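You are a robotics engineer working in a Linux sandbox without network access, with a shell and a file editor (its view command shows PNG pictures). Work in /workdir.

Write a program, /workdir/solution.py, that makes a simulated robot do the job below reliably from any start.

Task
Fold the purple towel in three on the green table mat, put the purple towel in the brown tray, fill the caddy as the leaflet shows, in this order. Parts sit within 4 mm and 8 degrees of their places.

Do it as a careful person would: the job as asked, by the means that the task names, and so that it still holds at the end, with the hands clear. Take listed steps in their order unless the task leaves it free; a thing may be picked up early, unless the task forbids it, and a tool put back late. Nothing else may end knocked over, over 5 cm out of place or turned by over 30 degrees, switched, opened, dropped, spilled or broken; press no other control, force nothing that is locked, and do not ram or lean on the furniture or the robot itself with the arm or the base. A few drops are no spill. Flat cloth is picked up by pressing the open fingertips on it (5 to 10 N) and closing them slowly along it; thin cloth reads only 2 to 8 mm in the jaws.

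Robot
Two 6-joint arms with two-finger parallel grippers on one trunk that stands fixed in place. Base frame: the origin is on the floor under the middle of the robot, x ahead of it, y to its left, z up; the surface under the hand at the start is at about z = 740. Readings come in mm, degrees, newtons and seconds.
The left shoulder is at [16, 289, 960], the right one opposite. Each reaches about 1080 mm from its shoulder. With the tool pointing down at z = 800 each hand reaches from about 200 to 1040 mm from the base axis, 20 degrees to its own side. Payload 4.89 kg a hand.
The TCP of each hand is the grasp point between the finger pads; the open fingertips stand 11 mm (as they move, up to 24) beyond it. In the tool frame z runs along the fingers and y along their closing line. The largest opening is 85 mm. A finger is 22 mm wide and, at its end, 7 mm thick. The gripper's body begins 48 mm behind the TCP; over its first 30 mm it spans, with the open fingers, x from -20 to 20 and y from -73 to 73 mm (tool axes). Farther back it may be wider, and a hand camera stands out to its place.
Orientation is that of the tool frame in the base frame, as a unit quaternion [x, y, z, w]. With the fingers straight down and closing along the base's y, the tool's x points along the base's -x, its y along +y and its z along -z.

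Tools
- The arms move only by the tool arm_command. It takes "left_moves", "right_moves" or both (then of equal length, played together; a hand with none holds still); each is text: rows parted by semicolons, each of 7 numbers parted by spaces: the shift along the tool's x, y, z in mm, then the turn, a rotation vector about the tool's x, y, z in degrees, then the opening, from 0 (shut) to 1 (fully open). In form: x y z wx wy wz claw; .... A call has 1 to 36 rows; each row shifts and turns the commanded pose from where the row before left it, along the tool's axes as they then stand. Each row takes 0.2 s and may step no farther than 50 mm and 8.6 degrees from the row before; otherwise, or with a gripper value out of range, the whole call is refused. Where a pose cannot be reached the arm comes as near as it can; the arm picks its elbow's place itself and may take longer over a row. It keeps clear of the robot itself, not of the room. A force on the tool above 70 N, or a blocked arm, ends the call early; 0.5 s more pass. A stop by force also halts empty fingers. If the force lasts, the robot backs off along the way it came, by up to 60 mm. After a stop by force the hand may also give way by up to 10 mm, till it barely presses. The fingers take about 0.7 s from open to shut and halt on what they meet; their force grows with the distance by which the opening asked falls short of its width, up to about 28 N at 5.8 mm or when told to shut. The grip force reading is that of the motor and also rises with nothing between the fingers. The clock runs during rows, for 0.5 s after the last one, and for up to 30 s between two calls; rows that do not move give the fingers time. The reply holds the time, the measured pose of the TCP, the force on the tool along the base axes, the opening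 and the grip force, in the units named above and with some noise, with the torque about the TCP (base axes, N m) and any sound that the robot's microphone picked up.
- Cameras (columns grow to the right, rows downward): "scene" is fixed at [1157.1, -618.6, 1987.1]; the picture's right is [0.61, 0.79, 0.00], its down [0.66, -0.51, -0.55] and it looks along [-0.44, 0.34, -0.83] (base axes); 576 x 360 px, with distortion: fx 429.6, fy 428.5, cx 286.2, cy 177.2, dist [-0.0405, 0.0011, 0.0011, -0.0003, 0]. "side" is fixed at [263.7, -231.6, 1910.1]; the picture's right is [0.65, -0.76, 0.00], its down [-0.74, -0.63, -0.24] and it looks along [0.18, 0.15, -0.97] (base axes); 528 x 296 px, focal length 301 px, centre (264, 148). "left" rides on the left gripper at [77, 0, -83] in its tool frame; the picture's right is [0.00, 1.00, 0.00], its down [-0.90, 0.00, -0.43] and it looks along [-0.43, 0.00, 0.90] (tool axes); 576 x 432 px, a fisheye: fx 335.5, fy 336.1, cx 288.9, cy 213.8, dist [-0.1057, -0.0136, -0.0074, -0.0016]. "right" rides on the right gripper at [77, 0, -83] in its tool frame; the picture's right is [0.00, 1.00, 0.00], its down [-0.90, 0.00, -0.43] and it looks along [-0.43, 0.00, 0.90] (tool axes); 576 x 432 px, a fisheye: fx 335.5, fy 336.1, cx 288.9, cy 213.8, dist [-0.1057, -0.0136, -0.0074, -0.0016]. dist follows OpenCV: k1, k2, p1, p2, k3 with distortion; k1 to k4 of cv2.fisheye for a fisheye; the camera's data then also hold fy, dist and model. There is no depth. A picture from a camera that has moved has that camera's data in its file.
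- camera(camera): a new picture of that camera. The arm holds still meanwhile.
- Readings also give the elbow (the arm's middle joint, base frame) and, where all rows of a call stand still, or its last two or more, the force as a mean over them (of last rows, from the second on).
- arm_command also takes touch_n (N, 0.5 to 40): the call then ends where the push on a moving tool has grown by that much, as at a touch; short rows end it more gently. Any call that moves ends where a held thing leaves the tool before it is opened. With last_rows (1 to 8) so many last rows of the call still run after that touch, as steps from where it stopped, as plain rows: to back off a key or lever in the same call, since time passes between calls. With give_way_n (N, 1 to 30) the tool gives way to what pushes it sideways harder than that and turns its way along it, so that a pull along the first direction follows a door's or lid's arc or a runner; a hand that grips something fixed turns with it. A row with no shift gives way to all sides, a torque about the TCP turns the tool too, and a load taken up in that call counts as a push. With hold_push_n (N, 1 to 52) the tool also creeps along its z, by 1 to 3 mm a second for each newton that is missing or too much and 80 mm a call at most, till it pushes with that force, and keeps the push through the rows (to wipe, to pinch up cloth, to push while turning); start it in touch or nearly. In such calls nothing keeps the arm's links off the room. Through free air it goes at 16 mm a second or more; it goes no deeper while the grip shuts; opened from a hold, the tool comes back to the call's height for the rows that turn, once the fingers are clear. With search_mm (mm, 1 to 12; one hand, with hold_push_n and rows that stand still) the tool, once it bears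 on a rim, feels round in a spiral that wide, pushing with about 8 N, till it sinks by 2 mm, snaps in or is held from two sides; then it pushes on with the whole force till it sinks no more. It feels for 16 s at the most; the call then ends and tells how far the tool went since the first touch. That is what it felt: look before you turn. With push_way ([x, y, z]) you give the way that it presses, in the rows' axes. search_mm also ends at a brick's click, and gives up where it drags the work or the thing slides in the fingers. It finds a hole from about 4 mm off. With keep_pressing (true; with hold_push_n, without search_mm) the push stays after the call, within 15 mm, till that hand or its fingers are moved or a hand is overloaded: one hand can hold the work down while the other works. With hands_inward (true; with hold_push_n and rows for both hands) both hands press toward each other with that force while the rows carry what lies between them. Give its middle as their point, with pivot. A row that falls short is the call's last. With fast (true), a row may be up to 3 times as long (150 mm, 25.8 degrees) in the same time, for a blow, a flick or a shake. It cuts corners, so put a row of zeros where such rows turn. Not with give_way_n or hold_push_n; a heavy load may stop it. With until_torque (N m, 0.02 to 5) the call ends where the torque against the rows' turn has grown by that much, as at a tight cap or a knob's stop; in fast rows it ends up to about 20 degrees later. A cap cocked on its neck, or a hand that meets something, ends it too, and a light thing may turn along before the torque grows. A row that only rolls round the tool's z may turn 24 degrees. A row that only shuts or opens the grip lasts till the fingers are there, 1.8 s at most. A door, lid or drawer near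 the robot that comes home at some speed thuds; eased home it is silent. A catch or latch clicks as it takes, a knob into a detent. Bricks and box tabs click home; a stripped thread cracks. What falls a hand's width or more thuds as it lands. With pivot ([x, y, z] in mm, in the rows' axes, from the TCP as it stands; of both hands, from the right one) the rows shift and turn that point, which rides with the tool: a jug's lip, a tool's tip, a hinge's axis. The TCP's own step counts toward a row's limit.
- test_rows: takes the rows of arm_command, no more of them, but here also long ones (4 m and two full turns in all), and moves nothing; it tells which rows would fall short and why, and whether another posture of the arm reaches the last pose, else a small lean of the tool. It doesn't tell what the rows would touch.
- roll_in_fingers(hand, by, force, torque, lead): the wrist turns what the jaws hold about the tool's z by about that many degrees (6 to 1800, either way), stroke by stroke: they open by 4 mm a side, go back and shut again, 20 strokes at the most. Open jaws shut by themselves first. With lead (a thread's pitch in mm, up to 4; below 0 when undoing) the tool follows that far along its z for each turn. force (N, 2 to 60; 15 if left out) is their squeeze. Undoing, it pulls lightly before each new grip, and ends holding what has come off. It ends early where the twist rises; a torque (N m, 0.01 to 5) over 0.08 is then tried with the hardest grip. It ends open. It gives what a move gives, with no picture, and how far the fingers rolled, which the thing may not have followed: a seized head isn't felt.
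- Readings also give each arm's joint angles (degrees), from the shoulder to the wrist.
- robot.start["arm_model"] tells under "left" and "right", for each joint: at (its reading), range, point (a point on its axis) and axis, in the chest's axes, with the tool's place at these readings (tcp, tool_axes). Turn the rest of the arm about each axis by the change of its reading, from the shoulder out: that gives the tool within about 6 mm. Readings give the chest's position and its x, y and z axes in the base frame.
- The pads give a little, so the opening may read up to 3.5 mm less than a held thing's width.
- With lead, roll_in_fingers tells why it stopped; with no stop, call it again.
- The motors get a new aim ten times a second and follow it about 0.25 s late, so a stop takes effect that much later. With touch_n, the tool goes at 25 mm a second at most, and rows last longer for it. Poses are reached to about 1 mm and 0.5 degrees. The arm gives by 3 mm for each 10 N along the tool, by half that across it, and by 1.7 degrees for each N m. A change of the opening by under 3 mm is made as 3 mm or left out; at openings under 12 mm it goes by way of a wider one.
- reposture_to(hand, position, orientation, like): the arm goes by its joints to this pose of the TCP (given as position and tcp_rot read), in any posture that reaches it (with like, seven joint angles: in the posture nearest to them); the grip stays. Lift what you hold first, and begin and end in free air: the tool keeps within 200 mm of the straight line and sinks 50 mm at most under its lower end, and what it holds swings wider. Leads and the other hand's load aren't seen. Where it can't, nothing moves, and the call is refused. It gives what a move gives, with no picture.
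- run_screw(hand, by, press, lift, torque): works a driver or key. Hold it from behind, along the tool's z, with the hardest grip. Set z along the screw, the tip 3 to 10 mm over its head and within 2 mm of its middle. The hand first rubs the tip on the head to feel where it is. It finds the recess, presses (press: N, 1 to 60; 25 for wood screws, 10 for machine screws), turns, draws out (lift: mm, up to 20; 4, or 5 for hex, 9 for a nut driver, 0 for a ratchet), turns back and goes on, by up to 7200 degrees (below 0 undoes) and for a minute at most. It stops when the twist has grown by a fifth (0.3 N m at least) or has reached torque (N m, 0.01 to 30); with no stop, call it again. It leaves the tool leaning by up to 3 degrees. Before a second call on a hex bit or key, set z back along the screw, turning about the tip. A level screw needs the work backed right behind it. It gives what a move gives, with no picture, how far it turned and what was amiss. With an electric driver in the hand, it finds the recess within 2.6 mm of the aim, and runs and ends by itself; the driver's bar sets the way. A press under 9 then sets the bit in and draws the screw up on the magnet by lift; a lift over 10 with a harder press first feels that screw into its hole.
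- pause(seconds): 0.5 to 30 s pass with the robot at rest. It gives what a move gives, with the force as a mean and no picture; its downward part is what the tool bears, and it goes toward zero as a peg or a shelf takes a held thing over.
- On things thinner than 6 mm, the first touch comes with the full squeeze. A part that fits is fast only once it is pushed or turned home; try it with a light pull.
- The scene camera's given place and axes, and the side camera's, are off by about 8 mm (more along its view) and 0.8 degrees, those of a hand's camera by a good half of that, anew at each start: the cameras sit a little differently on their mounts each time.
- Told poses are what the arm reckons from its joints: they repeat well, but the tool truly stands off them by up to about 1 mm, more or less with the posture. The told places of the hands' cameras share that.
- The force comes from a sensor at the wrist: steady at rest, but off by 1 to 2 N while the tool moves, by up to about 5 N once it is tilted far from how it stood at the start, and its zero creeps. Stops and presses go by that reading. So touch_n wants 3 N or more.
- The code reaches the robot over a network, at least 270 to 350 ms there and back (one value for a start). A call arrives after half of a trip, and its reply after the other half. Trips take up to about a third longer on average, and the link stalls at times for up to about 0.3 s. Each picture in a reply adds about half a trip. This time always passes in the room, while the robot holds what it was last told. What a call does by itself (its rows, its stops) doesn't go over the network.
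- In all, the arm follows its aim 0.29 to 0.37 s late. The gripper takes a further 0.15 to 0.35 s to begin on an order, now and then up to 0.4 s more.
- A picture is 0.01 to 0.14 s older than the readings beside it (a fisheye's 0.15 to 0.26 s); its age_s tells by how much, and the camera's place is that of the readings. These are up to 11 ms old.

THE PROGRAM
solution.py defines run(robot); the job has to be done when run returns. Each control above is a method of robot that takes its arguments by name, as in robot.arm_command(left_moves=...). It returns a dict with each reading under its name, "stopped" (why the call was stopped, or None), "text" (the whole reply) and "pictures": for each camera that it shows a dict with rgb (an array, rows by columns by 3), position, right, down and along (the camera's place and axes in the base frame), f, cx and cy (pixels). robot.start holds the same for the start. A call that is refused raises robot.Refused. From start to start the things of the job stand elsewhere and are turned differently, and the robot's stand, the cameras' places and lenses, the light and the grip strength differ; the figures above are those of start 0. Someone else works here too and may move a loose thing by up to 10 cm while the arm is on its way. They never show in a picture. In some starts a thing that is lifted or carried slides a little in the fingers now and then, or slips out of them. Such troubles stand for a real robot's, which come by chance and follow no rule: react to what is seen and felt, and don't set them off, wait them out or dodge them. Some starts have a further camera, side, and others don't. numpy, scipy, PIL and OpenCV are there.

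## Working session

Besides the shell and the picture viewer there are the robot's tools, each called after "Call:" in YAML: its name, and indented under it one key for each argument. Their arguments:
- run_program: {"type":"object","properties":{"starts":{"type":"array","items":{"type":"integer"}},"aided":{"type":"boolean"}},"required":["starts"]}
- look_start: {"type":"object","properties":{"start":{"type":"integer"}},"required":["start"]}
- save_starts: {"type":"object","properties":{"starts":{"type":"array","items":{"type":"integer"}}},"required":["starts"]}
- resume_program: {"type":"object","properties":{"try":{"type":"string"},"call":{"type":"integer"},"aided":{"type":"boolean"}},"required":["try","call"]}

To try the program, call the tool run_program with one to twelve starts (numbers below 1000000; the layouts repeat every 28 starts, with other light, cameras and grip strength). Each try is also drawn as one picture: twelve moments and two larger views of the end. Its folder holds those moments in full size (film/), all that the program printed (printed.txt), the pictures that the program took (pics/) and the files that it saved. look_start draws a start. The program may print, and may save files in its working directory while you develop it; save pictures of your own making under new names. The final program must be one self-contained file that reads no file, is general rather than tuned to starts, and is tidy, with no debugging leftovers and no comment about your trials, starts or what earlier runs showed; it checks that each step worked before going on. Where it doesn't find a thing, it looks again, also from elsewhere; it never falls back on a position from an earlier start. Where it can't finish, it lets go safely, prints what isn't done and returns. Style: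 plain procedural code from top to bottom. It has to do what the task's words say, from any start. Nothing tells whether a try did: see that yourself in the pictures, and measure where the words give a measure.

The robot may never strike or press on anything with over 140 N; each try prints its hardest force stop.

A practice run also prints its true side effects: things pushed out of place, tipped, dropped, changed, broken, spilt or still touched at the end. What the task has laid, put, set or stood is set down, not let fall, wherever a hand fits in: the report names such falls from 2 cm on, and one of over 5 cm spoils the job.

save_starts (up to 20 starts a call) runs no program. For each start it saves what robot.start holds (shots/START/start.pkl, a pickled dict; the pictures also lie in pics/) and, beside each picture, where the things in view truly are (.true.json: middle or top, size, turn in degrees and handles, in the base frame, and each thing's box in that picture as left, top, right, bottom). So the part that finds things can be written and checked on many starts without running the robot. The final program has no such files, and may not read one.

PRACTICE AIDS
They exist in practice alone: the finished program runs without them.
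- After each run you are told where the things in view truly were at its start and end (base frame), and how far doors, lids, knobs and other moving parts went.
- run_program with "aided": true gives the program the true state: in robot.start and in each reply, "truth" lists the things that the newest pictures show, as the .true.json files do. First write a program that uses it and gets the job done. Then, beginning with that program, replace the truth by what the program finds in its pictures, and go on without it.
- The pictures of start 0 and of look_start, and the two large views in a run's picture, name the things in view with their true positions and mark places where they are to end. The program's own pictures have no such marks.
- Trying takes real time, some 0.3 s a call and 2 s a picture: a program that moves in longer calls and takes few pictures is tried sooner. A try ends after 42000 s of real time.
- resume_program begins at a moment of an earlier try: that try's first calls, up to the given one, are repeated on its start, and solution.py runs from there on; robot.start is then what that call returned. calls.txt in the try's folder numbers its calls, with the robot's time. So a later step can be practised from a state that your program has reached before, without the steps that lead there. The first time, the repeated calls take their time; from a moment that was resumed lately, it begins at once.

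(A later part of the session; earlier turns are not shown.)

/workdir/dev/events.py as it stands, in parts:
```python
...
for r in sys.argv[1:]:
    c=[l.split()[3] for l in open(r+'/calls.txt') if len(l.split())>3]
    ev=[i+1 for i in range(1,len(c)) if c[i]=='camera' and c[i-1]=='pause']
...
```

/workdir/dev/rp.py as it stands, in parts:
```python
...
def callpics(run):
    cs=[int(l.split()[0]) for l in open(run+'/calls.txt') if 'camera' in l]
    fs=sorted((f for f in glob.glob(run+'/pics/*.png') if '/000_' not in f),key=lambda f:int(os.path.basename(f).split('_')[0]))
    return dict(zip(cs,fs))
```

View /tmp/m.png

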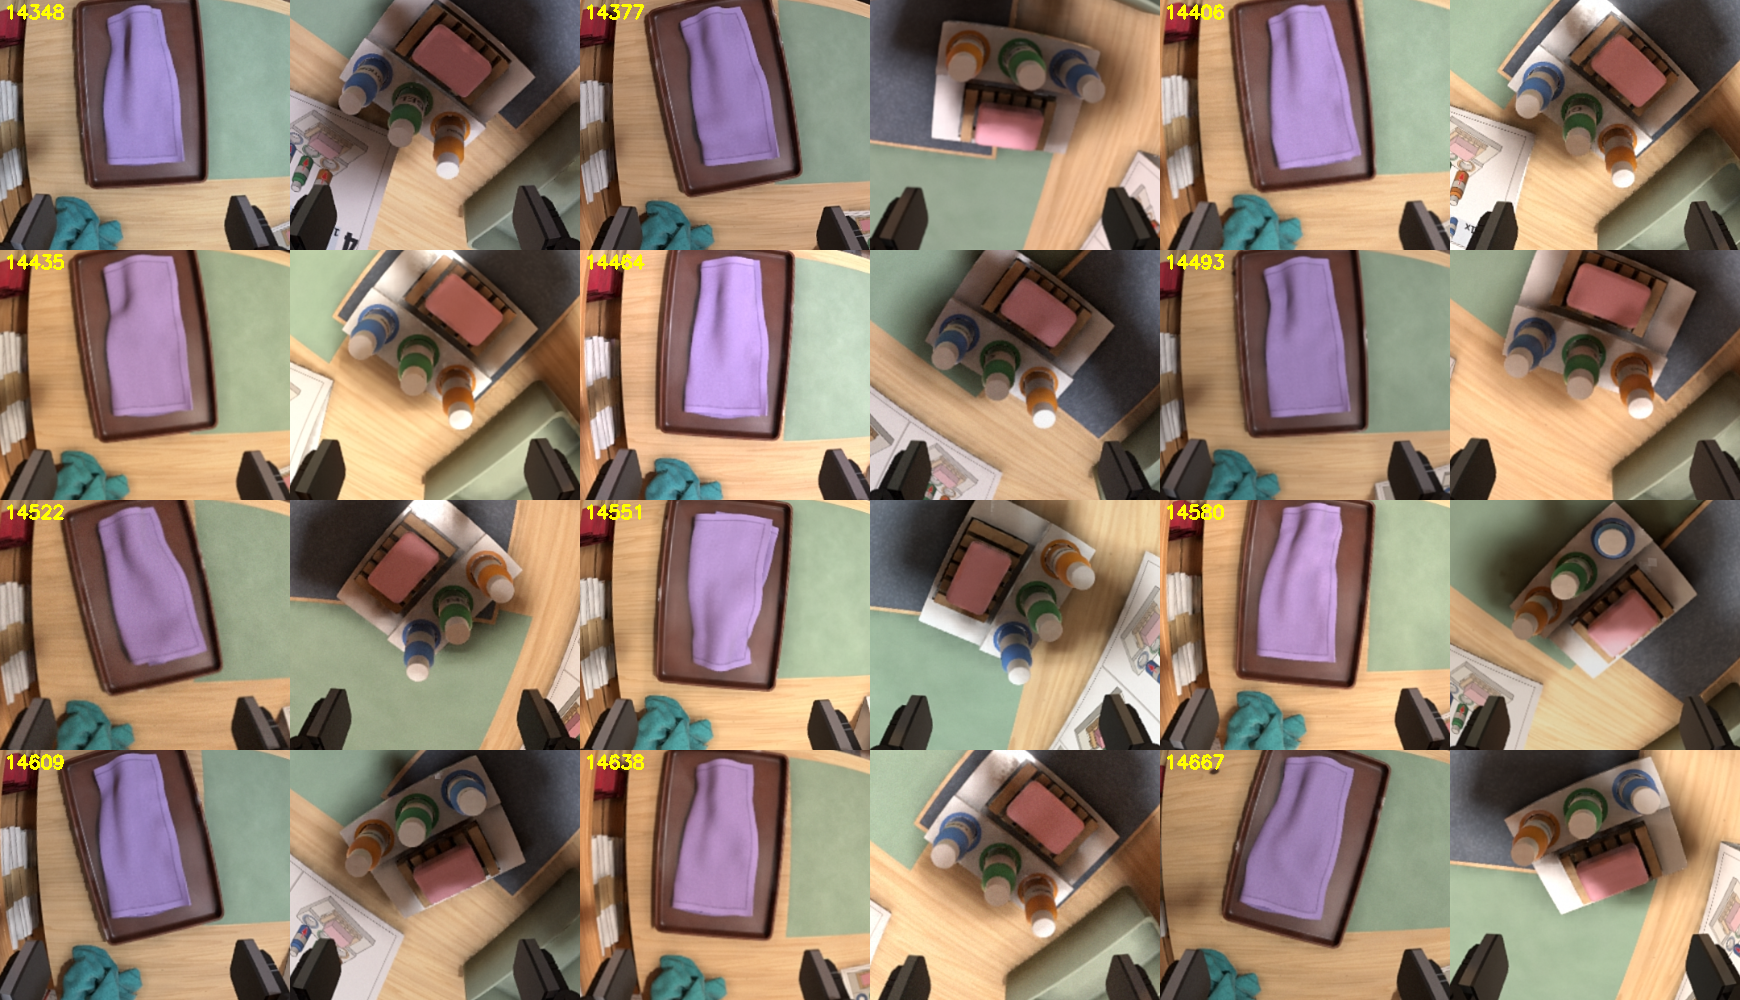

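Call:
run_program:
  starts: [14696,14725,14754,14783,16800,16829,16858,16887]

```text
start 14696: the program ran to its end; ended at 827 s after 372 calls; force stops 0; side effects: none; picture: runs/105_start14696/film.png
truly, at the start (base frame, mm): purple towel middle [555.0, -109.0, 743.0], its own corners [[399.0, -333.0, 744.0], [697.0, -336.0, 743.0], [705.0, 106.0, 745.0], [407.0, 109.0, 743.0]], 100% lying open; green table mat top [555.0, -110.0, 740.0], turned -90.0 degrees; tray top [555.0, -534.0, 745.0], turned -90.0 degrees; white soap caddy middle [676.0, 139.0, 759.0], turned 95.0 degrees; slatted drainer middle [444.0, 261.0, 756.0], turned -47.0 degrees; pink soap middle [559.0, 150.0, 757.0], turned -58.0 degrees; small orange bottle middle [545.0, 83.0, 781.0], turned 148.0 degrees; small green bottle middle [417.0, 76.0, 781.0], turned -10.0 degrees; small blue bottle middle [525.0, 337.0, 776.0], turned 104.0 degrees; caddy board middle [587.0, 211.0, 744.0], turned -90.0 degrees; brown tray middle [555.0, -534.0, 754.0], turned -90.0 degrees; green linen box middle [678.0, 402.0, 775.0], turned -95.0 degrees; leaflet middle [919.0, -10.0, 873.0], turned -93.0 degrees
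truly, at the end (base frame, mm): purple towel middle [553.0, -529.0, 758.0], its own corners [[397.0, -472.0, 748.0], [690.0, -456.0, 778.0], [691.0, -594.0, 755.0], [406.0, -572.0, 755.0]], 32% lying open; green table mat top [555.0, -110.0, 740.0], turned -90.0 degrees; tray top [555.0, -534.0, 745.0], turned -90.0 degrees; white soap caddy middle [669.0, 140.0, 759.0], turned 96.0 degrees; slatted drainer middle [693.0, 144.0, 765.0], turned -84.0 degrees; pink soap middle [693.0, 143.0, 782.0], turned -85.0 degrees; small orange bottle middle [640.0, 92.0, 793.0], turned 100.0 degrees; small green bottle middle [635.0, 137.0, 793.0], turned -140.0 degrees; small blue bottle middle [630.0, 181.0, 793.0], turned 50.0 degrees; brown tray middle [555.0, -534.0, 754.0], turned -90.0 degrees; green linen box middle [678.0, 402.0, 775.0], turned -95.0 degrees; caddy board middle [588.0, 212.0, 744.0], turned -90.0 degrees; banded pack of pillowcases middle [478.0, -886.0, 967.0], turned 179.0 degrees; banded pack of pillowcases middle [478.0, -886.0, 932.0], turned -178.0 degrees; banded pack of pillowcases middle [477.0, -886.0, 897.0], turned -178.0 degrees
Done: the towel lies folded in the tray and the caddy is filled.

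start 14725: the program ran to its end; ended at 545 s after 244 calls; force stops 0; side effects: none; picture: runs/105_start14725/film.png
truly, at the start (base frame, mm): purple towel middle [405.0, -159.0, 743.0], its own corners [[249.0, -383.0, 744.0], [547.0, -386.0, 743.0], [555.0, 56.0, 745.0], [257.0, 59.0, 743.0]], 100% lying open; green table mat top [405.0, -160.0, 740.0], turned -90.0 degrees; tray top [396.0, -546.0, 745.0], turned -90.0 degrees; white soap caddy middle [529.0, 132.0, 759.0], turned 176.0 degrees; slatted drainer middle [246.0, 268.0, 755.0], turned -46.0 degrees; pink soap middle [301.0, 156.0, 757.0], turned 107.0 degrees; small orange bottle middle [271.0, 20.0, 781.0], turned -100.0 degrees; small green bottle middle [385.0, 114.0, 784.0], turned -162.0 degrees; small blue bottle middle [378.0, 242.0, 784.0], turned 129.0 degrees; leaflet middle [751.0, -137.0, 873.0], turned -86.0 degrees; green linen box middle [555.0, 364.0, 775.0], turned -90.0 degrees; caddy board middle [390.0, 185.0, 744.0], turned -90.0 degrees
truly, at the end (base frame, mm): purple towel middle [382.0, -550.0, 758.0], its own corners [[224.0, -498.0, 748.0], [520.0, -461.0, 766.0], [529.0, -594.0, 755.0], [256.0, -604.0, 754.0]], 32% lying open; green table mat top [405.0, -160.0, 740.0], turned -90.0 degrees; tray top [396.0, -546.0, 745.0], turned -90.0 degrees; white soap caddy middle [529.0, 130.0, 759.0], turned 175.0 degrees; slatted drainer middle [531.0, 155.0, 765.0], turned -4.0 degrees; pink soap middle [532.0, 156.0, 782.0], turned 175.0 degrees; small orange bottle middle [572.0, 92.0, 793.0], turned -134.0 degrees; small green bottle middle [526.0, 96.0, 793.0], turned 176.0 degrees; small blue bottle middle [482.0, 100.0, 793.0], turned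 167.0 degrees; brown tray middle [396.0, -546.0, 754.0], turned -90.0 degrees; green linen box middle [555.0, 364.0, 775.0], turned -90.0 degrees; caddy board middle [390.0, 185.0, 744.0], turned -90.0 degrees; teal t-shirt middle [740.0, -663.0, 770.0], its own corners (two of the hem, then the upper outer ends) [[686.0, -679.0, 741.0], [699.0, -616.0, 741.0], [722.0, -567.0, 741.0], [785.0, -680.0, 741.0]], the middle of its top edge [728.0, -612.0, 773.0], 21% lying open
Done: the towel lies folded in the tray and the caddy is filled.

start 14754: the program ran to its end; ended at 600 s after 267 calls; force stops 0; side effects: none; picture: runs/105_start14754/film.png
truly, at the start (base frame, mm): purple towel middle [455.0, -259.0, 743.0], its own corners [[299.0, -483.0, 744.0], [597.0, -486.0, 743.0], [605.0, -44.0, 745.0], [307.0, -41.0, 743.0]], 100% lying open; green table mat top [455.0, -260.0, 740.0], turned -90.0 degrees; tray top [459.0, -665.0, 745.0], turned -104.0 degrees; white soap caddy middle [557.0, 11.0, 759.0], turned -86.0 degrees; slatted drainer middle [356.0, 166.0, 756.0], turned 17.0 degrees; pink soap middle [351.0, -58.0, 755.0], turned -148.0 degrees; small orange bottle middle [455.0, -47.0, 781.0], turned -158.0 degrees; small green bottle middle [325.0, 10.0, 784.0], turned -95.0 degrees; small blue bottle middle [525.0, 132.0, 784.0], turned 57.0 degrees; caddy board middle [440.0, 85.0, 744.0], turned -90.0 degrees; leaflet middle [821.0, -173.0, 873.0], turned -75.0 degrees; brown tray middle [459.0, -665.0, 754.0], turned -104.0 degrees; green linen box middle [611.0, 267.0, 775.0], turned -87.0 degrees
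truly, at the end (base frame, mm): purple towel middle [456.0, -670.0, 761.0], its own corners [[327.0, -604.0, 748.0], [608.0, -630.0, 763.0], [576.0, -765.0, 755.0], [326.0, -674.0, 754.0]], 27% lying open; green table mat top [455.0, -260.0, 740.0], turned -90.0 degrees; tray top [459.0, -665.0, 745.0], turned -104.0 degrees; white soap caddy middle [557.0, 11.0, 759.0], turned -86.0 degrees; slatted drainer middle [533.0, 8.0, 765.0], turned 94.0 degrees; pink soap middle [533.0, 8.0, 782.0], turned 94.0 degrees; small orange bottle middle [588.0, 58.0, 793.0], turned 144.0 degrees; small green bottle middle [591.0, 13.0, 793.0], turned -91.0 degrees; small blue bottle middle [594.0, -32.0, 793.0], turned 31.0 degrees; brown tray middle [459.0, -665.0, 754.0], turned -104.0 degrees; green linen box middle [611.0, 267.0, 775.0], turned -87.0 degrees
Done: the towel lies folded in the tray and the caddy is filled.

start 14783: the program ran to its end; ended at 499 s after 225 calls; force stops 0; side effects: none; picture: runs/105_start14783/film.png
truly, at the start (base frame, mm): purple towel middle [405.0, -109.0, 743.0], its own corners [[249.0, -333.0, 744.0], [547.0, -336.0, 743.0], [555.0, 106.0, 745.0], [257.0, 109.0, 743.0]], 100% lying open; green table mat top [405.0, -110.0, 740.0], turned -90.0 degrees; tray top [401.0, -477.0, 745.0], turned -89.0 degrees; white soap caddy middle [490.0, 191.0, 759.0], turned -141.0 degrees; slatted drainer middle [256.0, 280.0, 756.0], turned -122.0 degrees; pink soap middle [341.0, 240.0, 757.0], turned 100.0 degrees; small orange bottle middle [329.0, 89.0, 781.0], turned 148.0 degrees; small green bottle middle [361.0, 162.0, 784.0], turned -72.0 degrees; small blue bottle middle [350.0, 297.0, 784.0],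 turned -90.0 degrees; green linen box middle [547.0, 424.0, 775.0], turned -88.0 degrees; caddy board middle [390.0, 235.0, 744.0], turned -90.0 degrees; leaflet middle [761.0, 71.0, 873.0], turned -72.0 degrees; brown tray middle [401.0, -477.0, 754.0], turned -89.0 degrees
truly, at the end (base frame, mm): purple towel middle [392.0, -475.0, 758.0], its own corners [[234.0, -420.0, 749.0], [525.0, -396.0, 779.0], [535.0, -531.0, 756.0], [246.0, -521.0, 755.0]], 32% lying open; green table mat top [405.0, -110.0, 740.0], turned -90.0 degrees; tray top [401.0, -477.0, 745.0], turned -89.0 degrees; white soap caddy middle [491.0, 190.0, 759.0], turned -142.0 degrees; slatted drainer middle [475.0, 210.0, 765.0], turned -141.0 degrees; pink soap middle [476.0, 209.0, 782.0], turned 38.0 degrees; small orange bottle middle [547.0, 191.0, 793.0], turned 172.0 degrees; small green bottle middle [511.0, 164.0, 793.0], turned -80.0 degrees; small blue bottle middle [476.0, 135.0, 793.0], turned -54.0 degrees; brown tray middle [401.0, -477.0, 754.0], turned -89.0 degrees; green linen box middle [547.0, 424.0, 775.0], turned -88.0 degrees; caddy board middle [390.0, 235.0, 744.0], turned -90.0 degrees; teal t-shirt middle [740.0, -613.0, 770.0], its own corners (two of the hem, then the upper outer ends) [[686.0, -629.0, 741.0], [698.0, -567.0, 741.0], [722.0, -517.0, 741.0], [785.0, -631.0, 741.0]], the middle of its top edge [728.0, -562.0, 773.0], 21% lying open; banded pack of pillowcases middle [328.0, -886.0, 932.0], turned -178.0 degrees
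Done: the towel lies folded in the tray and the caddy is filled.

start 16800: the program ran to its end; ended at 584 s after 275 calls; force stops 0; side effects: none; picture: runs/105_start16800/film.png
truly, at the start (base frame, mm): purple towel middle [505.0, -159.0, 743.0], its own corners [[349.0, -383.0, 744.0], [647.0, -386.0, 743.0], [655.0, 56.0, 745.0], [357.0, 59.0, 742.0]], 100% lying open; green table mat top [505.0, -160.0, 740.0], turned -90.0 degrees; tray top [493.0, -528.0, 745.0], turned -85.0 degrees; white soap caddy middle [592.0, 118.0, 759.0], turned -120.0 degrees; slatted drainer middle [369.0, 251.0, 756.0], turned -54.0 degrees; pink soap middle [360.0, 48.0, 754.0], turned -88.0 degrees; small orange bottle middle [457.0, 146.0, 784.0], turned 104.0 degrees; small green bottle middle [440.0, 59.0, 757.0], turned -4.0 degrees; small blue bottle middle [620.0, 241.0, 784.0], turned -75.0 degrees; caddy board middle [504.0, 189.0, 744.0], turned -89.0 degrees; green linen box middle [660.0, 370.0, 775.0], turned -90.0 degrees; brown tray middle [493.0, -528.0, 754.0], turned -85.0 degrees; leaflet middle [873.0, -9.0, 873.0], turned -97.0 degrees
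truly, at the end (base frame, mm): purple towel middle [492.0, -529.0, 758.0], its own corners [[331.0, -482.0, 748.0], [622.0, -444.0, 780.0], [639.0, -576.0, 757.0], [374.0, -587.0, 754.0]], 32% lying open; green table mat top [505.0, -160.0, 740.0], turned -90.0 degrees; tray top [493.0, -528.0, 745.0], turned -85.0 degrees; white soap caddy middle [593.0, 118.0, 759.0], turned -120.0 degrees; slatted drainer middle [573.0, 130.0, 765.0], turned -121.0 degrees; pink soap middle [572.0, 131.0, 782.0], turned -120.0 degrees; small orange bottle middle [645.0, 139.0, 793.0], turned 163.0 degrees; small green bottle middle [623.0, 100.0, 793.0], turned -44.0 degrees; small blue bottle middle [600.0, 62.0, 793.0], turned -117.0 degrees; brown tray middle [493.0, -528.0, 754.0], turned -85.0 degrees; green linen box middle [660.0, 370.0, 775.0], turned -90.0 degrees; caddy board middle [504.0, 189.0, 744.0], turned -89.0 degrees
Done: the towel lies folded in the tray and the caddy is filled.

start 16829: the program ran to its end; ended at 613 s after 271 calls; force stops 0; side effects: none; picture: runs/105_start16829/film.png
truly, at the start (base frame, mm): purple towel middle [605.0, -259.0, 743.0], its own corners [[449.0, -482.0, 746.0], [747.0, -486.0, 743.0], [755.0, -44.0, 745.0], [457.0, -41.0, 743.0]], 100% lying open; green table mat top [605.0, -260.0, 740.0], turned -90.0 degrees; tray top [612.0, -630.0, 745.0], turned -99.0 degrees; white soap caddy middle [697.0, 3.0, 759.0], turned -57.0 degrees; slatted drainer middle [459.0, 175.0, 756.0], turned 110.0 degrees; pink soap middle [519.0, 26.0, 757.0], turned 114.0 degrees; small orange bottle middle [527.0, -54.0, 781.0], turned -73.0 degrees; small green bottle middle [580.0, 4.0, 784.0], turned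 -53.0 degrees; small blue bottle middle [605.0, 146.0, 784.0], turned 93.0 degrees; caddy board middle [601.0, 91.0, 744.0], turned -89.0 degrees; brown tray middle [612.0, -630.0, 754.0], turned -99.0 degrees; green linen box middle [760.0, 270.0, 775.0], turned -90.0 degrees
truly, at the end (base frame, mm): purple towel middle [612.0, -636.0, 759.0], its own corners [[473.0, -545.0, 749.0], [761.0, -591.0, 748.0], [754.0, -692.0, 754.0], [462.0, -665.0, 758.0]], 30% lying open; green table mat top [605.0, -260.0, 740.0], turned -90.0 degrees; tray top [612.0, -630.0, 745.0], turned -99.0 degrees; white soap caddy middle [697.0, 4.0, 759.0], turned -57.0 degrees; slatted drainer middle [677.0, -9.0, 765.0], turned 122.0 degrees; pink soap middle [678.0, -11.0, 782.0], turned 123.0 degrees; small orange bottle middle [702.0, 60.0, 793.0], turned -85.0 degrees; small green bottle middle [726.0, 22.0, 793.0], turned -34.0 degrees; small blue bottle middle [751.0, -16.0, 793.0], turned 37.0 degrees; brown tray middle [612.0, -630.0, 754.0], turned -99.0 degrees; green linen box middle [760.0, 270.0, 775.0], turned -90.0 degrees
Done: the towel lies folded in the tray and the caddy is filled.

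start 16858: the program ran to its end; ended at 550 s after 247 calls; force stops 0; side effects: none; picture: runs/105_start16858/film.png
truly, at the start (base frame, mm): purple towel middle [605.0, -159.0, 743.0], its own corners [[449.0, -383.0, 744.0], [747.0, -386.0, 743.0], [755.0, 56.0, 745.0], [456.0, 59.0, 743.0]], 100% lying open; green table mat top [605.0, -160.0, 740.0], turned -90.0 degrees; tray top [602.0, -544.0, 745.0], turned -79.0 degrees; white soap caddy middle [710.0, 136.0, 759.0], turned 154.0 degrees; slatted drainer middle [444.0, 288.0, 754.0], turned -74.0 degrees; pink soap middle [517.0, 29.0, 755.0], turned -8.0 degrees; small orange bottle middle [491.0, 98.0, 784.0], turned 84.0 degrees; small green bottle middle [586.0, 100.0, 784.0], turned -99.0 degrees; small blue bottle middle [613.0, 267.0, 784.0], turned 24.0 degrees; caddy board middle [577.0, 182.0, 744.0], turned -90.0 degrees; brown tray middle [602.0, -544.0, 754.0], turned -79.0 degrees; green linen box middle [750.0, 372.0, 775.0], turned -89.0 degrees
truly, at the end (base frame, mm): purple towel middle [608.0, -543.0, 761.0], its own corners [[453.0, -494.0, 766.0], [742.0, -470.0, 762.0], [744.0, -552.0, 754.0], [467.0, -607.0, 757.0]], 27% lying open; green table mat top [605.0, -160.0, 740.0], turned -90.0 degrees; tray top [602.0, -544.0, 745.0], turned -79.0 degrees; white soap caddy middle [710.0, 136.0, 759.0], turned 154.0 degrees; slatted drainer middle [721.0, 159.0, 765.0], turned -26.0 degrees; pink soap middle [721.0, 158.0, 782.0], turned -25.0 degrees; small orange bottle middle [736.0, 85.0, 793.0], turned 88.0 degrees; small green bottle middle [695.0, 105.0, 793.0], turned -110.0 degrees; small blue bottle middle [655.0, 124.0, 793.0], turned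 13.0 degrees; brown tray middle [602.0, -544.0, 754.0], turned -79.0 degrees; green linen box middle [750.0, 372.0, 775.0], turned -89.0 degrees; caddy board middle [577.0, 182.0, 744.0], turned -90.0 degrees
Done: the towel lies folded in the tray and the caddy is filled.

start 16887: the program ran to its end; ended at 654 s after 297 calls; force stops 0; side effects: none; picture: runs/105_start16887/film.png
truly, at the start (base frame, mm): purple towel middle [505.0, -259.0, 743.0], its own corners [[349.0, -483.0, 744.0], [647.0, -486.0, 743.0], [655.0, -44.0, 745.0], [357.0, -41.0, 742.0]], 100% lying open; green table mat top [505.0, -260.0, 740.0], turned -90.0 degrees; tray top [499.0, -623.0, 745.0], turned -95.0 degrees; white soap caddy middle [624.0, 20.0, 759.0], turned 58.0 degrees; slatted drainer middle [353.0, 144.0, 756.0], turned -124.0 degrees; pink soap middle [358.0, -66.0, 754.0], turned -165.0 degrees; small orange bottle middle [481.0, 88.0, 784.0], turned -113.0 degrees; small green bottle middle [449.0, -72.0, 781.0], turned -1.0 degrees; small blue bottle middle [450.0, 147.0, 784.0], turned -90.0 degrees; caddy board middle [490.0, 85.0, 744.0], turned -90.0 degrees; brown tray middle [499.0, -623.0, 754.0], turned -95.0 degrees; green linen box middle [666.0, 261.0, 775.0], turned -90.0 degrees; leaflet middle [866.0, -126.0, 873.0], turned -93.0 degrees
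truly, at the end (base frame, mm): purple towel middle [491.0, -625.0, 759.0], its own corners [[342.0, -554.0, 759.0], [637.0, -565.0, 772.0], [625.0, -697.0, 756.0], [344.0, -658.0, 754.0]], 31% lying open; green table mat top [505.0, -260.0, 740.0], turned -90.0 degrees; tray top [499.0, -623.0, 745.0], turned -95.0 degrees; white soap caddy middle [623.0, 18.0, 759.0], turned 58.0 degrees; slatted drainer middle [643.0, 4.0, 765.0], turned -122.0 degrees; pink soap middle [644.0, 6.0, 782.0], turned -122.0 degrees; small orange bottle middle [570.0, -2.0, 793.0], turned -53.0 degrees; small green bottle middle [594.0, 36.0, 793.0], turned -3.0 degrees; small blue bottle middle [617.0, 75.0, 793.0], turned -31.0 degrees; brown tray middle [499.0, -623.0, 754.0], turned -95.0 degrees; green linen box middle [666.0, 261.0, 775.0], turned -90.0 degrees
Done: the towel lies folded in the tray and the caddy is filled.
```

Call:
run_program:
  starts: [16916,16945,16974,17003,17032,17061,17090,17119]

```text
start 16916: the program ran to its end; ended at 554 s after 259 calls; force stops 0; side effects: none; picture: runs/106_start16916/film.png
truly, at the start (base frame, mm): purple towel middle [455.0, -109.0, 743.0], its own corners [[299.0, -333.0, 744.0], [597.0, -336.0, 743.0], [605.0, 106.0, 745.0], [307.0, 109.0, 743.0]], 100% lying open; green table mat top [455.0, -110.0, 740.0], turned -90.0 degrees; tray top [467.0, -512.0, 745.0], turned -85.0 degrees; white soap caddy middle [556.0, 181.0, 759.0], turned 33.0 degrees; slatted drainer middle [390.0, 312.0, 756.0], turned -46.0 degrees; pink soap middle [311.0, 112.0, 756.0], turned -124.0 degrees; small orange bottle middle [401.0, 86.0, 781.0], turned -176.0 degrees; small green bottle middle [407.0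, 228.0, 784.0], turned -164.0 degrees; small blue bottle middle [466.0, 313.0, 784.0], turned 79.0 degrees; caddy board middle [434.0, 234.0, 744.0], turned -88.0 degrees; leaflet middle [826.0, -37.0, 873.0], turned -97.0 degrees; green linen box middle [610.0, 420.0, 775.0], turned -90.0 degrees; brown tray middle [467.0, -512.0, 754.0], turned -85.0 degrees
truly, at the end (base frame, mm): purple towel middle [466.0, -514.0, 760.0], its own corners [[309.0, -457.0, 748.0], [602.0, -438.0, 767.0], [602.0, -570.0, 755.0], [334.0, -573.0, 754.0]], 30% lying open; green table mat top [455.0, -110.0, 740.0], turned -90.0 degrees; tray top [467.0, -512.0, 745.0], turned -85.0 degrees; white soap caddy middle [556.0, 181.0, 759.0], turned 33.0 degrees; slatted drainer middle [570.0, 160.0, 765.0], turned 33.0 degrees; pink soap middle [569.0, 160.0, 782.0], turned -147.0 degrees; small orange bottle middle [500.0, 185.0, 793.0], turned -140.0 degrees; small green bottle middle [537.0, 209.0, 793.0], turned -162.0 degrees; small blue bottle middle [575.0, 234.0, 793.0], turned 111.0 degrees; brown tray middle [467.0, -512.0, 754.0], turned -85.0 degrees; green linen box middle [610.0, 420.0, 775.0], turned -90.0 degrees; caddy board middle [434.0, 234.0, 744.0], turned -88.0 degrees; banded pack of pillowcases middle [378.0, -886.0, 967.0], turned 179.0 degrees; banded pack of pillowcases middle [378.0, -886.0, 932.0], turned -178.0 degrees; banded pack of pillowcases middle [377.0, -886.0, 897.0], turned -178.0 degrees; teal t-shirt middle [790.0, -613.0, 770.0], its own corners (two of the hem, then the upper outer ends) [[736.0, -629.0, 741.0], [748.0, -567.0, 741.0], [772.0, -517.0, 741.0], [835.0, -631.0, 741.0]], the middle of its top edge [778.0, -562.0, 773.0], 21%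 lying open
Done: the towel lies folded in the tray and the caddy is filled.

start 16945: the program ran to its end; ended at 530 s after 260 calls; force stops 0; side effects: none; picture: runs/106_start16945/film.png
truly, at the start (base frame, mm): purple towel middle [405.0, -209.0, 743.0], its own corners [[249.0, -433.0, 744.0], [547.0, -436.0, 743.0], [555.0, 6.0, 745.0], [257.0, 9.0, 743.0]], 100% lying open; green table mat top [405.0, -210.0, 740.0], turned -90.0 degrees; tray top [396.0, -591.0, 745.0], turned -82.0 degrees; white soap caddy middle [511.0, 142.0, 759.0], turned -90.0 degrees; slatted drainer middle [268.0, 227.0, 753.0], turned 175.0 degrees; pink soap middle [316.0, 119.0, 757.0], turned -14.0 degrees; small orange bottle middle [419.0, 33.0, 776.0], turned 157.0 degrees; small green bottle middle [338.0, 40.0, 776.0], turned 112.0 degrees; small blue bottle middle [342.0, 222.0, 784.0], turned 63.0 degrees; caddy board middle [419.0, 143.0, 744.0], turned -90.0 degrees; green linen box middle [560.0, 320.0, 775.0], turned -90.0 degrees; brown tray middle [396.0, -591.0, 754.0], turned -82.0 degrees; leaflet middle [745.0, -185.0, 873.0], turned -105.0 degrees
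truly, at the end (base frame, mm): purple towel middle [394.0, -590.0, 758.0], its own corners [[231.0, -552.0, 748.0], [519.0, -495.0, 778.0], [541.0, -630.0, 757.0], [277.0, -651.0, 755.0]], 32% lying open; green table mat top [405.0, -210.0, 740.0], turned -90.0 degrees; tray top [396.0, -591.0, 745.0], turned -82.0 degrees; white soap caddy middle [511.0, 142.0, 759.0], turned -90.0 degrees; slatted drainer middle [486.0, 142.0, 765.0], turned 90.0 degrees; pink soap middle [487.0, 141.0, 782.0], turned -90.0 degrees; small orange bottle middle [545.0, 187.0, 793.0], turned 97.0 degrees; small green bottle middle [546.0, 142.0, 793.0], turned 114.0 degrees; small blue bottle middle [545.0, 97.0, 793.0], turned 3.0 degrees; brown tray middle [396.0, -591.0, 754.0], turned -82.0 degrees; green linen box middle [560.0, 320.0, 775.0], turned -90.0 degrees; caddy board middle [419.0, 143.0, 744.0], turned -90.0 degrees; leaflet middle [745.0, -185.0, 873.0], turned -105.0 degrees
Done: the towel lies folded in the tray and the caddy is filled.

start 16974: the program ran to its end; ended at 577 s after 258 calls; force stops 0; side effects: none; picture: runs/106_start16974/film.png
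truly, at the start (base frame, mm): purple towel middle [605.0, -209.0, 743.0], its own corners [[449.0, -433.0, 744.0], [747.0, -436.0, 743.0], [755.0, 6.0, 745.0], [457.0, 9.0, 743.0]], 100% lying open; green table mat top [605.0, -210.0, 740.0], turned -90.0 degrees; tray top [603.0, -614.0, 745.0], turned -103.0 degrees; white soap caddy middle [715.0, 124.0, 759.0], turned 169.0 degrees; slatted drainer middle [529.0, 228.0, 756.0], turned -74.0 degrees; pink soap middle [511.0, 109.0, 757.0], turned 172.0 degrees; small orange bottle middle [596.0, 89.0, 784.0], turned -74.0 degrees; small green bottle middle [632.0, -19.0, 781.0], turned -116.0 degrees; small blue bottle middle [445.0, 50.0, 776.0], turned -146.0 degrees; brown tray middle [603.0, -614.0, 754.0], turned -103.0 degrees; caddy board middle [638.0, 142.0, 744.0], turned -91.0 degrees; green linen box middle [732.0, 324.0, 775.0], turned -88.0 degrees; teal t-shirt middle [940.0, -713.0, 770.0], its own corners (two of the hem, then the upper outer ends) [[886.0, -729.0, 741.0], [899.0, -666.0, 741.0], [922.0, -617.0, 741.0], [985.0, -730.0, 741.0]], the middle of its top edge [928.0, -661.0, 773.0], 21% lying open
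truly, at the end (base frame, mm): purple towel middle [612.0, -609.0, 759.0], its own corners [[480.0, -508.0, 762.0], [766.0, -577.0, 748.0], [746.0, -674.0, 753.0], [455.0, -630.0, 757.0]], 31% lying open; green table mat top [605.0, -210.0, 740.0], turned -90.0 degrees; tray top [603.0, -614.0, 745.0], turned -103.0 degrees; white soap caddy middle [715.0, 124.0, 759.0], turned 169.0 degrees; slatted drainer middle [720.0, 149.0, 765.0], turned -11.0 degrees; pink soap middle [720.0, 148.0, 782.0], turned 169.0 degrees; small orange bottle middle [753.0, 82.0, 793.0], turned -69.0 degrees; small green bottle middle [708.0, 90.0, 793.0], turned -145.0 degrees; small blue bottle middle [664.0, 99.0, 793.0], turned 146.0 degrees; brown tray middle [603.0, -614.0, 754.0], turned -103.0 degrees; green linen box middle [732.0, 324.0, 775.0], turned -88.0 degrees
Done: the towel lies folded in the tray and the caddy is filled.

start 17003: the program ran to its end; ended at 643 s after 305 calls; force stops 0; side effects: none; picture: runs/106_start17003/film.png
truly, at the start (base frame, mm): purple towel middle [555.0, -159.0, 743.0], its own corners [[399.0, -383.0, 744.0], [697.0, -386.0, 743.0], [705.0, 56.0, 745.0], [407.0, 59.0, 743.0]], 100% lying open; green table mat top [555.0, -160.0, 740.0], turned -90.0 degrees; tray top [545.0, -574.0, 745.0], turned -96.0 degrees; white soap caddy middle [688.0, 199.0, 759.0], turned 37.0 degrees; slatted drainer middle [395.0, 196.0, 756.0], turned -4.0 degrees; pink soap middle [422.0, 130.0, 757.0], turned 0.0 degrees; small orange bottle middle [439.0, 47.0, 781.0], turned -119.0 degrees; small green bottle middle [608.0, 26.0, 781.0], turned 111.0 degrees; small blue bottle middle [335.0, 267.0, 753.0],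 turned 88.0 degrees; caddy board middle [540.0, 185.0, 744.0], turned -90.0 degrees; green linen box middle [710.0, 370.0, 775.0], turned -90.0 degrees; brown tray middle [545.0, -574.0, 754.0], turned -96.0 degrees; leaflet middle [926.0, -65.0, 873.0], turned -97.0 degrees
truly, at the end (base frame, mm): purple towel middle [539.0, -582.0, 759.0], its own corners [[392.0, -510.0, 748.0], [686.0, -521.0, 779.0], [678.0, -654.0, 759.0], [410.0, -617.0, 756.0]], 32% lying open; green table mat top [555.0, -160.0, 740.0], turned -90.0 degrees; tray top [545.0, -573.0, 745.0], turned -96.0 degrees; white soap caddy middle [688.0, 199.0, 759.0], turned 37.0 degrees; slatted drainer middle [704.0, 180.0, 765.0], turned 37.0 degrees; pink soap middle [704.0, 180.0, 782.0], turned 37.0 degrees; small orange bottle middle [632.0, 199.0, 793.0], turned -79.0 degrees; small green bottle middle [667.0, 226.0, 793.0], turned 131.0 degrees; small blue bottle middle [703.0, 253.0, 793.0], turned -94.0 degrees; brown tray middle [545.0, -573.0, 754.0], turned -96.0 degrees; green linen box middle [710.0, 370.0, 775.0], turned -90.0 degrees; caddy board middle [540.0, 185.0, 744.0], turned -90.0 degrees
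Done: the towel lies folded in the tray and the caddy is filled.

start 17032: the program ran to its end; ended at 655 s after 290 calls; force stops 0; side effects: none; picture: runs/106_start17032/film.png
truly, at the start (base frame, mm): purple towel middle [554.0, -159.0, 746.0], its own corners [[405.0, -375.0, 771.0], [694.0, -387.0, 743.0], [703.0, 56.0, 744.0], [410.0, 51.0, 756.0]], 99% lying open; green table mat top [555.0, -160.0, 740.0], turned -90.0 degrees; tray top [565.0, -483.0, 745.0], turned -105.0 degrees; white soap caddy middle [658.0, 169.0, 759.0], turned -91.0 degrees; slatted drainer middle [403.0, 252.0, 753.0], turned -91.0 degrees; pink soap middle [451.0, 27.0, 749.0], turned -134.0 degrees; small orange bottle middle [575.0, 35.0, 758.0], turned -3.0 degrees; small green bottle middle [493.0, 131.0, 784.0], turned 1.0 degrees; small blue bottle middle [504.0, 229.0, 784.0], turned -136.0 degrees; caddy board middle [557.0, 172.0, 744.0], turned -91.0 degrees; brown tray middle [565.0, -483.0, 754.0], turned -105.0 degrees; green linen box middle [688.0, 373.0, 775.0], turned -89.0 degrees; leaflet middle [916.0, -50.0, 873.0], turned -84.0 degrees
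truly, at the end (base frame, mm): purple towel middle [556.0, -491.0, 759.0], its own corners [[418.0, -409.0, 748.0], [707.0, -457.0, 781.0], [674.0, -584.0, 757.0], [408.0, -493.0, 753.0]], 31% lying open; green table mat top [555.0, -160.0, 740.0], turned -90.0 degrees; tray top [565.0, -483.0, 745.0], turned -105.0 degrees; white soap caddy middle [659.0, 169.0, 759.0], turned -91.0 degrees; slatted drainer middle [634.0, 170.0, 765.0], turned -91.0 degrees; pink soap middle [635.0, 169.0, 782.0], turned -90.0 degrees; small orange bottle middle [693.0, 213.0, 793.0], turned -63.0 degrees; small green bottle middle [693.0, 169.0, 793.0], turned 0.0 degrees; small blue bottle middle [692.0, 124.0, 793.0], turned 164.0 degrees; brown tray middle [565.0, -483.0, 754.0], turned -105.0 degrees; green linen box middle [688.0, 373.0, 775.0], turned -89.0 degrees; caddy board middle [557.0, 172.0, 744.0], turned -91.0 degrees
Done: the towel lies folded in the tray and the caddy is filled.

start 17061: the program ran to its end; ended at 619 s after 269 calls; force stops 0; side effects: none; picture: runs/106_start17061/film.png
truly, at the start (base frame, mm): purple towel middle [505.0, -259.0, 743.0], its own corners [[349.0, -483.0, 744.0], [647.0, -486.0, 743.0], [655.0, -44.0, 745.0], [357.0, -41.0, 743.0]], 100% lying open; green table mat top [505.0, -260.0, 740.0], turned -90.0 degrees; tray top [506.0, -647.0, 745.0], turned -94.0 degrees; white soap caddy middle [623.0, 44.0, 759.0], turned -151.0 degrees; slatted drainer middle [337.0, 150.0, 755.0], turned -64.0 degrees; pink soap middle [361.0, -9.0, 756.0], turned -79.0 degrees; small orange bottle middle [485.0, 66.0, 784.0], turned 16.0 degrees; small green bottle middle [453.0, -68.0, 757.0], turned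 -16.0 degrees; small blue bottle middle [355.0, 56.0, 784.0], turned -67.0 degrees; caddy board middle [491.0, 78.0, 744.0], turned -94.0 degrees; green linen box middle [660.0, 270.0, 775.0], turned -90.0 degrees; brown tray middle [506.0, -647.0, 754.0], turned -94.0 degrees; leaflet middle [866.0, -149.0, 873.0], turned -80.0 degrees
truly, at the end (base frame, mm): purple towel middle [506.0, -649.0, 758.0], its own corners [[355.0, -581.0, 748.0], [650.0, -587.0, 781.0], [644.0, -716.0, 757.0], [376.0, -692.0, 754.0]], 32% lying open; green table mat top [505.0, -260.0, 740.0], turned -90.0 degrees; tray top [506.0, -647.0, 745.0], turned -94.0 degrees; white soap caddy middle [623.0, 44.0, 759.0], turned -151.0 degrees; slatted drainer middle [612.0, 66.0, 765.0], turned -151.0 degrees; pink soap middle [611.0, 65.0, 782.0], turned -151.0 degrees; small orange bottle middle [679.0, 36.0, 793.0], turned 47.0 degrees; small green bottle middle [640.0, 13.0, 793.0], turned -105.0 degrees; small blue bottle middle [601.0, -9.0, 793.0], turned -39.0 degrees; brown tray middle [506.0, -647.0, 754.0], turned -94.0 degrees; green linen box middle [660.0, 270.0, 775.0], turned -90.0 degrees
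Done: the towel lies folded in the tray and the caddy is filled.

start 17090: the program ran to its end; ended at 641 s after 294 calls; force stops 0; side effects: none; picture: runs/106_start17090/film.png
truly, at the start (base frame, mm): purple towel middle [555.0, -159.0, 743.0], its own corners [[399.0, -383.0, 744.0], [697.0, -386.0, 743.0], [705.0, 56.0, 745.0], [407.0, 59.0, 743.0]], 100% lying open; green table mat top [555.0, -160.0, 740.0], turned -90.0 degrees; tray top [579.0, -542.0, 745.0], turned -84.0 degrees; white soap caddy middle [674.0, 206.0, 759.0], turned -159.0 degrees; slatted drainer middle [386.0, 88.0, 753.0], turned -77.0 degrees; pink soap middle [534.0, 26.0, 755.0], turned 73.0 degrees; small orange bottle middle [461.0, 115.0, 761.0], turned 4.0 degrees; small green bottle middle [543.0, 100.0, 784.0], turned -172.0 degrees; small blue bottle middle [455.0, 315.0, 753.0], turned 0.0 degrees; green linen box middle [693.0, 376.0, 775.0], turned -90.0 degrees; caddy board middle [540.0, 185.0, 744.0], turned -90.0 degrees; brown tray middle [579.0, -542.0, 754.0], turned -84.0 degrees; leaflet middle [896.0, -44.0, 873.0], turned -92.0 degrees
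truly, at the end (base frame, mm): purple towel middle [579.0, -542.0, 759.0], its own corners [[425.0, -486.0, 748.0], [719.0, -475.0, 779.0], [717.0, -600.0, 755.0], [442.0, -594.0, 752.0]], 31% lying open; green table mat top [555.0, -160.0, 740.0], turned -90.0 degrees; tray top [579.0, -542.0, 745.0], turned -84.0 degrees; white soap caddy middle [674.0, 205.0, 759.0], turned -159.0 degrees; slatted drainer middle [665.0, 229.0, 765.0], turned -160.0 degrees; pink soap middle [666.0, 228.0, 782.0], turned 20.0 degrees; small orange bottle middle [729.0, 189.0, 793.0], turned 35.0 degrees; small green bottle middle [687.0, 173.0, 793.0], turned 177.0 degrees; small blue bottle middle [645.0, 157.0, 793.0], turned 76.0 degrees; brown tray middle [579.0, -542.0, 754.0], turned -84.0 degrees; green linen box middle [693.0, 376.0, 775.0], turned -90.0 degrees; caddy board middle [540.0, 185.0, 744.0], turned -90.0 degrees
Done: the towel lies folded in the tray and the caddy is filled.

start 17119: the program ran to its end; ended at 489 s after 227 calls; force stops 0; side effects: none; picture: runs/106_start17119/film.png
truly, at the start (base frame, mm): purple towel middle [555.0, -159.0, 743.0], its own corners [[399.0, -383.0, 744.0], [697.0, -386.0, 743.0], [705.0, 56.0, 745.0], [407.0, 59.0, 743.0]], 100% lying open; green table mat top [555.0, -160.0, 740.0], turned -90.0 degrees; tray top [551.0, -565.0, 745.0], turned -80.0 degrees; white soap caddy middle [674.0, 181.0, 759.0], turned 127.0 degrees; slatted drainer middle [380.0, 267.0, 753.0], turned 5.0 degrees; pink soap middle [446.0, 130.0, 757.0], turned -4.0 degrees; small orange bottle middle [539.0, 38.0, 781.0], turned -50.0 degrees; small green bottle middle [558.0, 134.0, 784.0], turned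 -10.0 degrees; small blue bottle middle [500.0, 247.0, 784.0], turned -90.0 degrees; green linen box middle [714.0, 365.0, 775.0], turned -89.0 degrees; caddy board middle [540.0, 185.0, 744.0], turned -90.0 degrees; brown tray middle [551.0, -565.0, 754.0], turned -80.0 degrees; leaflet middle [896.0, -17.0, 873.0], turned -92.0 degrees; teal t-shirt middle [890.0, -663.0, 770.0], its own corners (two of the hem, then the upper outer ends) [[836.0, -679.0, 741.0], [848.0, -617.0, 741.0], [872.0, -567.0, 741.0], [935.0, -681.0, 741.0]], the middle of its top edge [878.0, -612.0, 773.0], 21% lying open
truly, at the end (base frame, mm): purple towel middle [552.0, -565.0, 757.0], its own corners [[390.0, -538.0, 748.0], [676.0, -468.0, 779.0], [703.0, -595.0, 756.0], [431.0, -647.0, 753.0]], 33% lying open; green table mat top [555.0, -160.0, 740.0], turned -90.0 degrees; tray top [551.0, -565.0, 745.0], turned -80.0 degrees; white soap caddy middle [673.0, 181.0, 759.0], turned 127.0 degrees; slatted drainer middle [693.0, 196.0, 765.0], turned -53.0 degrees; pink soap middle [694.0, 195.0, 782.0], turned -53.0 degrees; small orange bottle middle [673.0, 124.0, 793.0], turned -88.0 degrees; small green bottle middle [646.0, 161.0, 793.0], turned 0.0 degrees; small blue bottle middle [620.0, 196.0, 793.0], turned -98.0 degrees; brown tray middle [551.0, -565.0, 754.0], turned -80.0 degrees; green linen box middle [714.0, 365.0, 775.0], turned -89.0 degrees; caddy board middle [540.0, 185.0, 744.0], turned -90.0 degrees
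Done: the towel lies folded in the tray and the caddy is filled.
```

```bash
cd /workdir && cat > dev/around.py <<'EOF'
# around.py run:call ... : the pictures taken from that camera call on
import sys,glob,cv2,numpy as np
rows=[]
for a in sys.argv[1:]:
    r,k=a.split(':'); calls=[l.split() for l in open(r+'/calls.txt') if len(l.split())>3]
    cams=[int(c[0]) for c in calls if c[3]=='camera']; pics=[p for p in sorted(glob.glob(r+'/pics/*.png')) if '/000_' not in p]
    i=cams.index(int(k)); ims=[]
    for c,p in list(zip(cams,pics))[i-1:i+5]:
        im=cv2.resize(cv2.imread(p),(320,240)); cv2.putText(im,'%s c%d'%(r.split('start')[1],c),(4,16),0,0.5,(0,255,255),1); ims.append(im)
    while len(ims)<6: ims.append(ims[0]*0)
    rows.append(np.hstack(ims))
cv2.imwrite('/tmp/m.png',np.vstack(rows))
EOF
python3 dev/around.py runs/104_start14348:166 runs/104_start14377:147 runs/104_start14580:161; sed -n 140,152p runs/104_start14377/calls.txt; sed -n 152,170p runs/104_start14580/calls.txt
```

```text
140 321.7 s pause
141 324.1 s arm_command
142 325.4 s pause
143 327.0 s arm_command
144 329.6 s arm_command
145 332.7 s arm_command
146 334.0 s pause
147 334.4 s camera
148 338.8 s arm_command
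149 339.1 s camera
150 342.6 s arm_command
151 342.9 s camera
152 345.3 s arm_command
152 387.6 s pause
153 388.0 s camera
154 390.6 s arm_command
155 394.2 s arm_command
156 397.8 s arm_command
157 399.2 s pause
158 399.5 s camera
159 405.0 s arm_command
160 406.4 s pause
161 406.7 s camera
162 409.1 s arm_command
163 411.0 s arm_command
164 412.4 s pause
165 413.6 s arm_command
166 417.0 s arm_command
167 419.4 s arm_command
168 419.8 s camera
169 422.3 s arm_command
170 422.7 s camera
```

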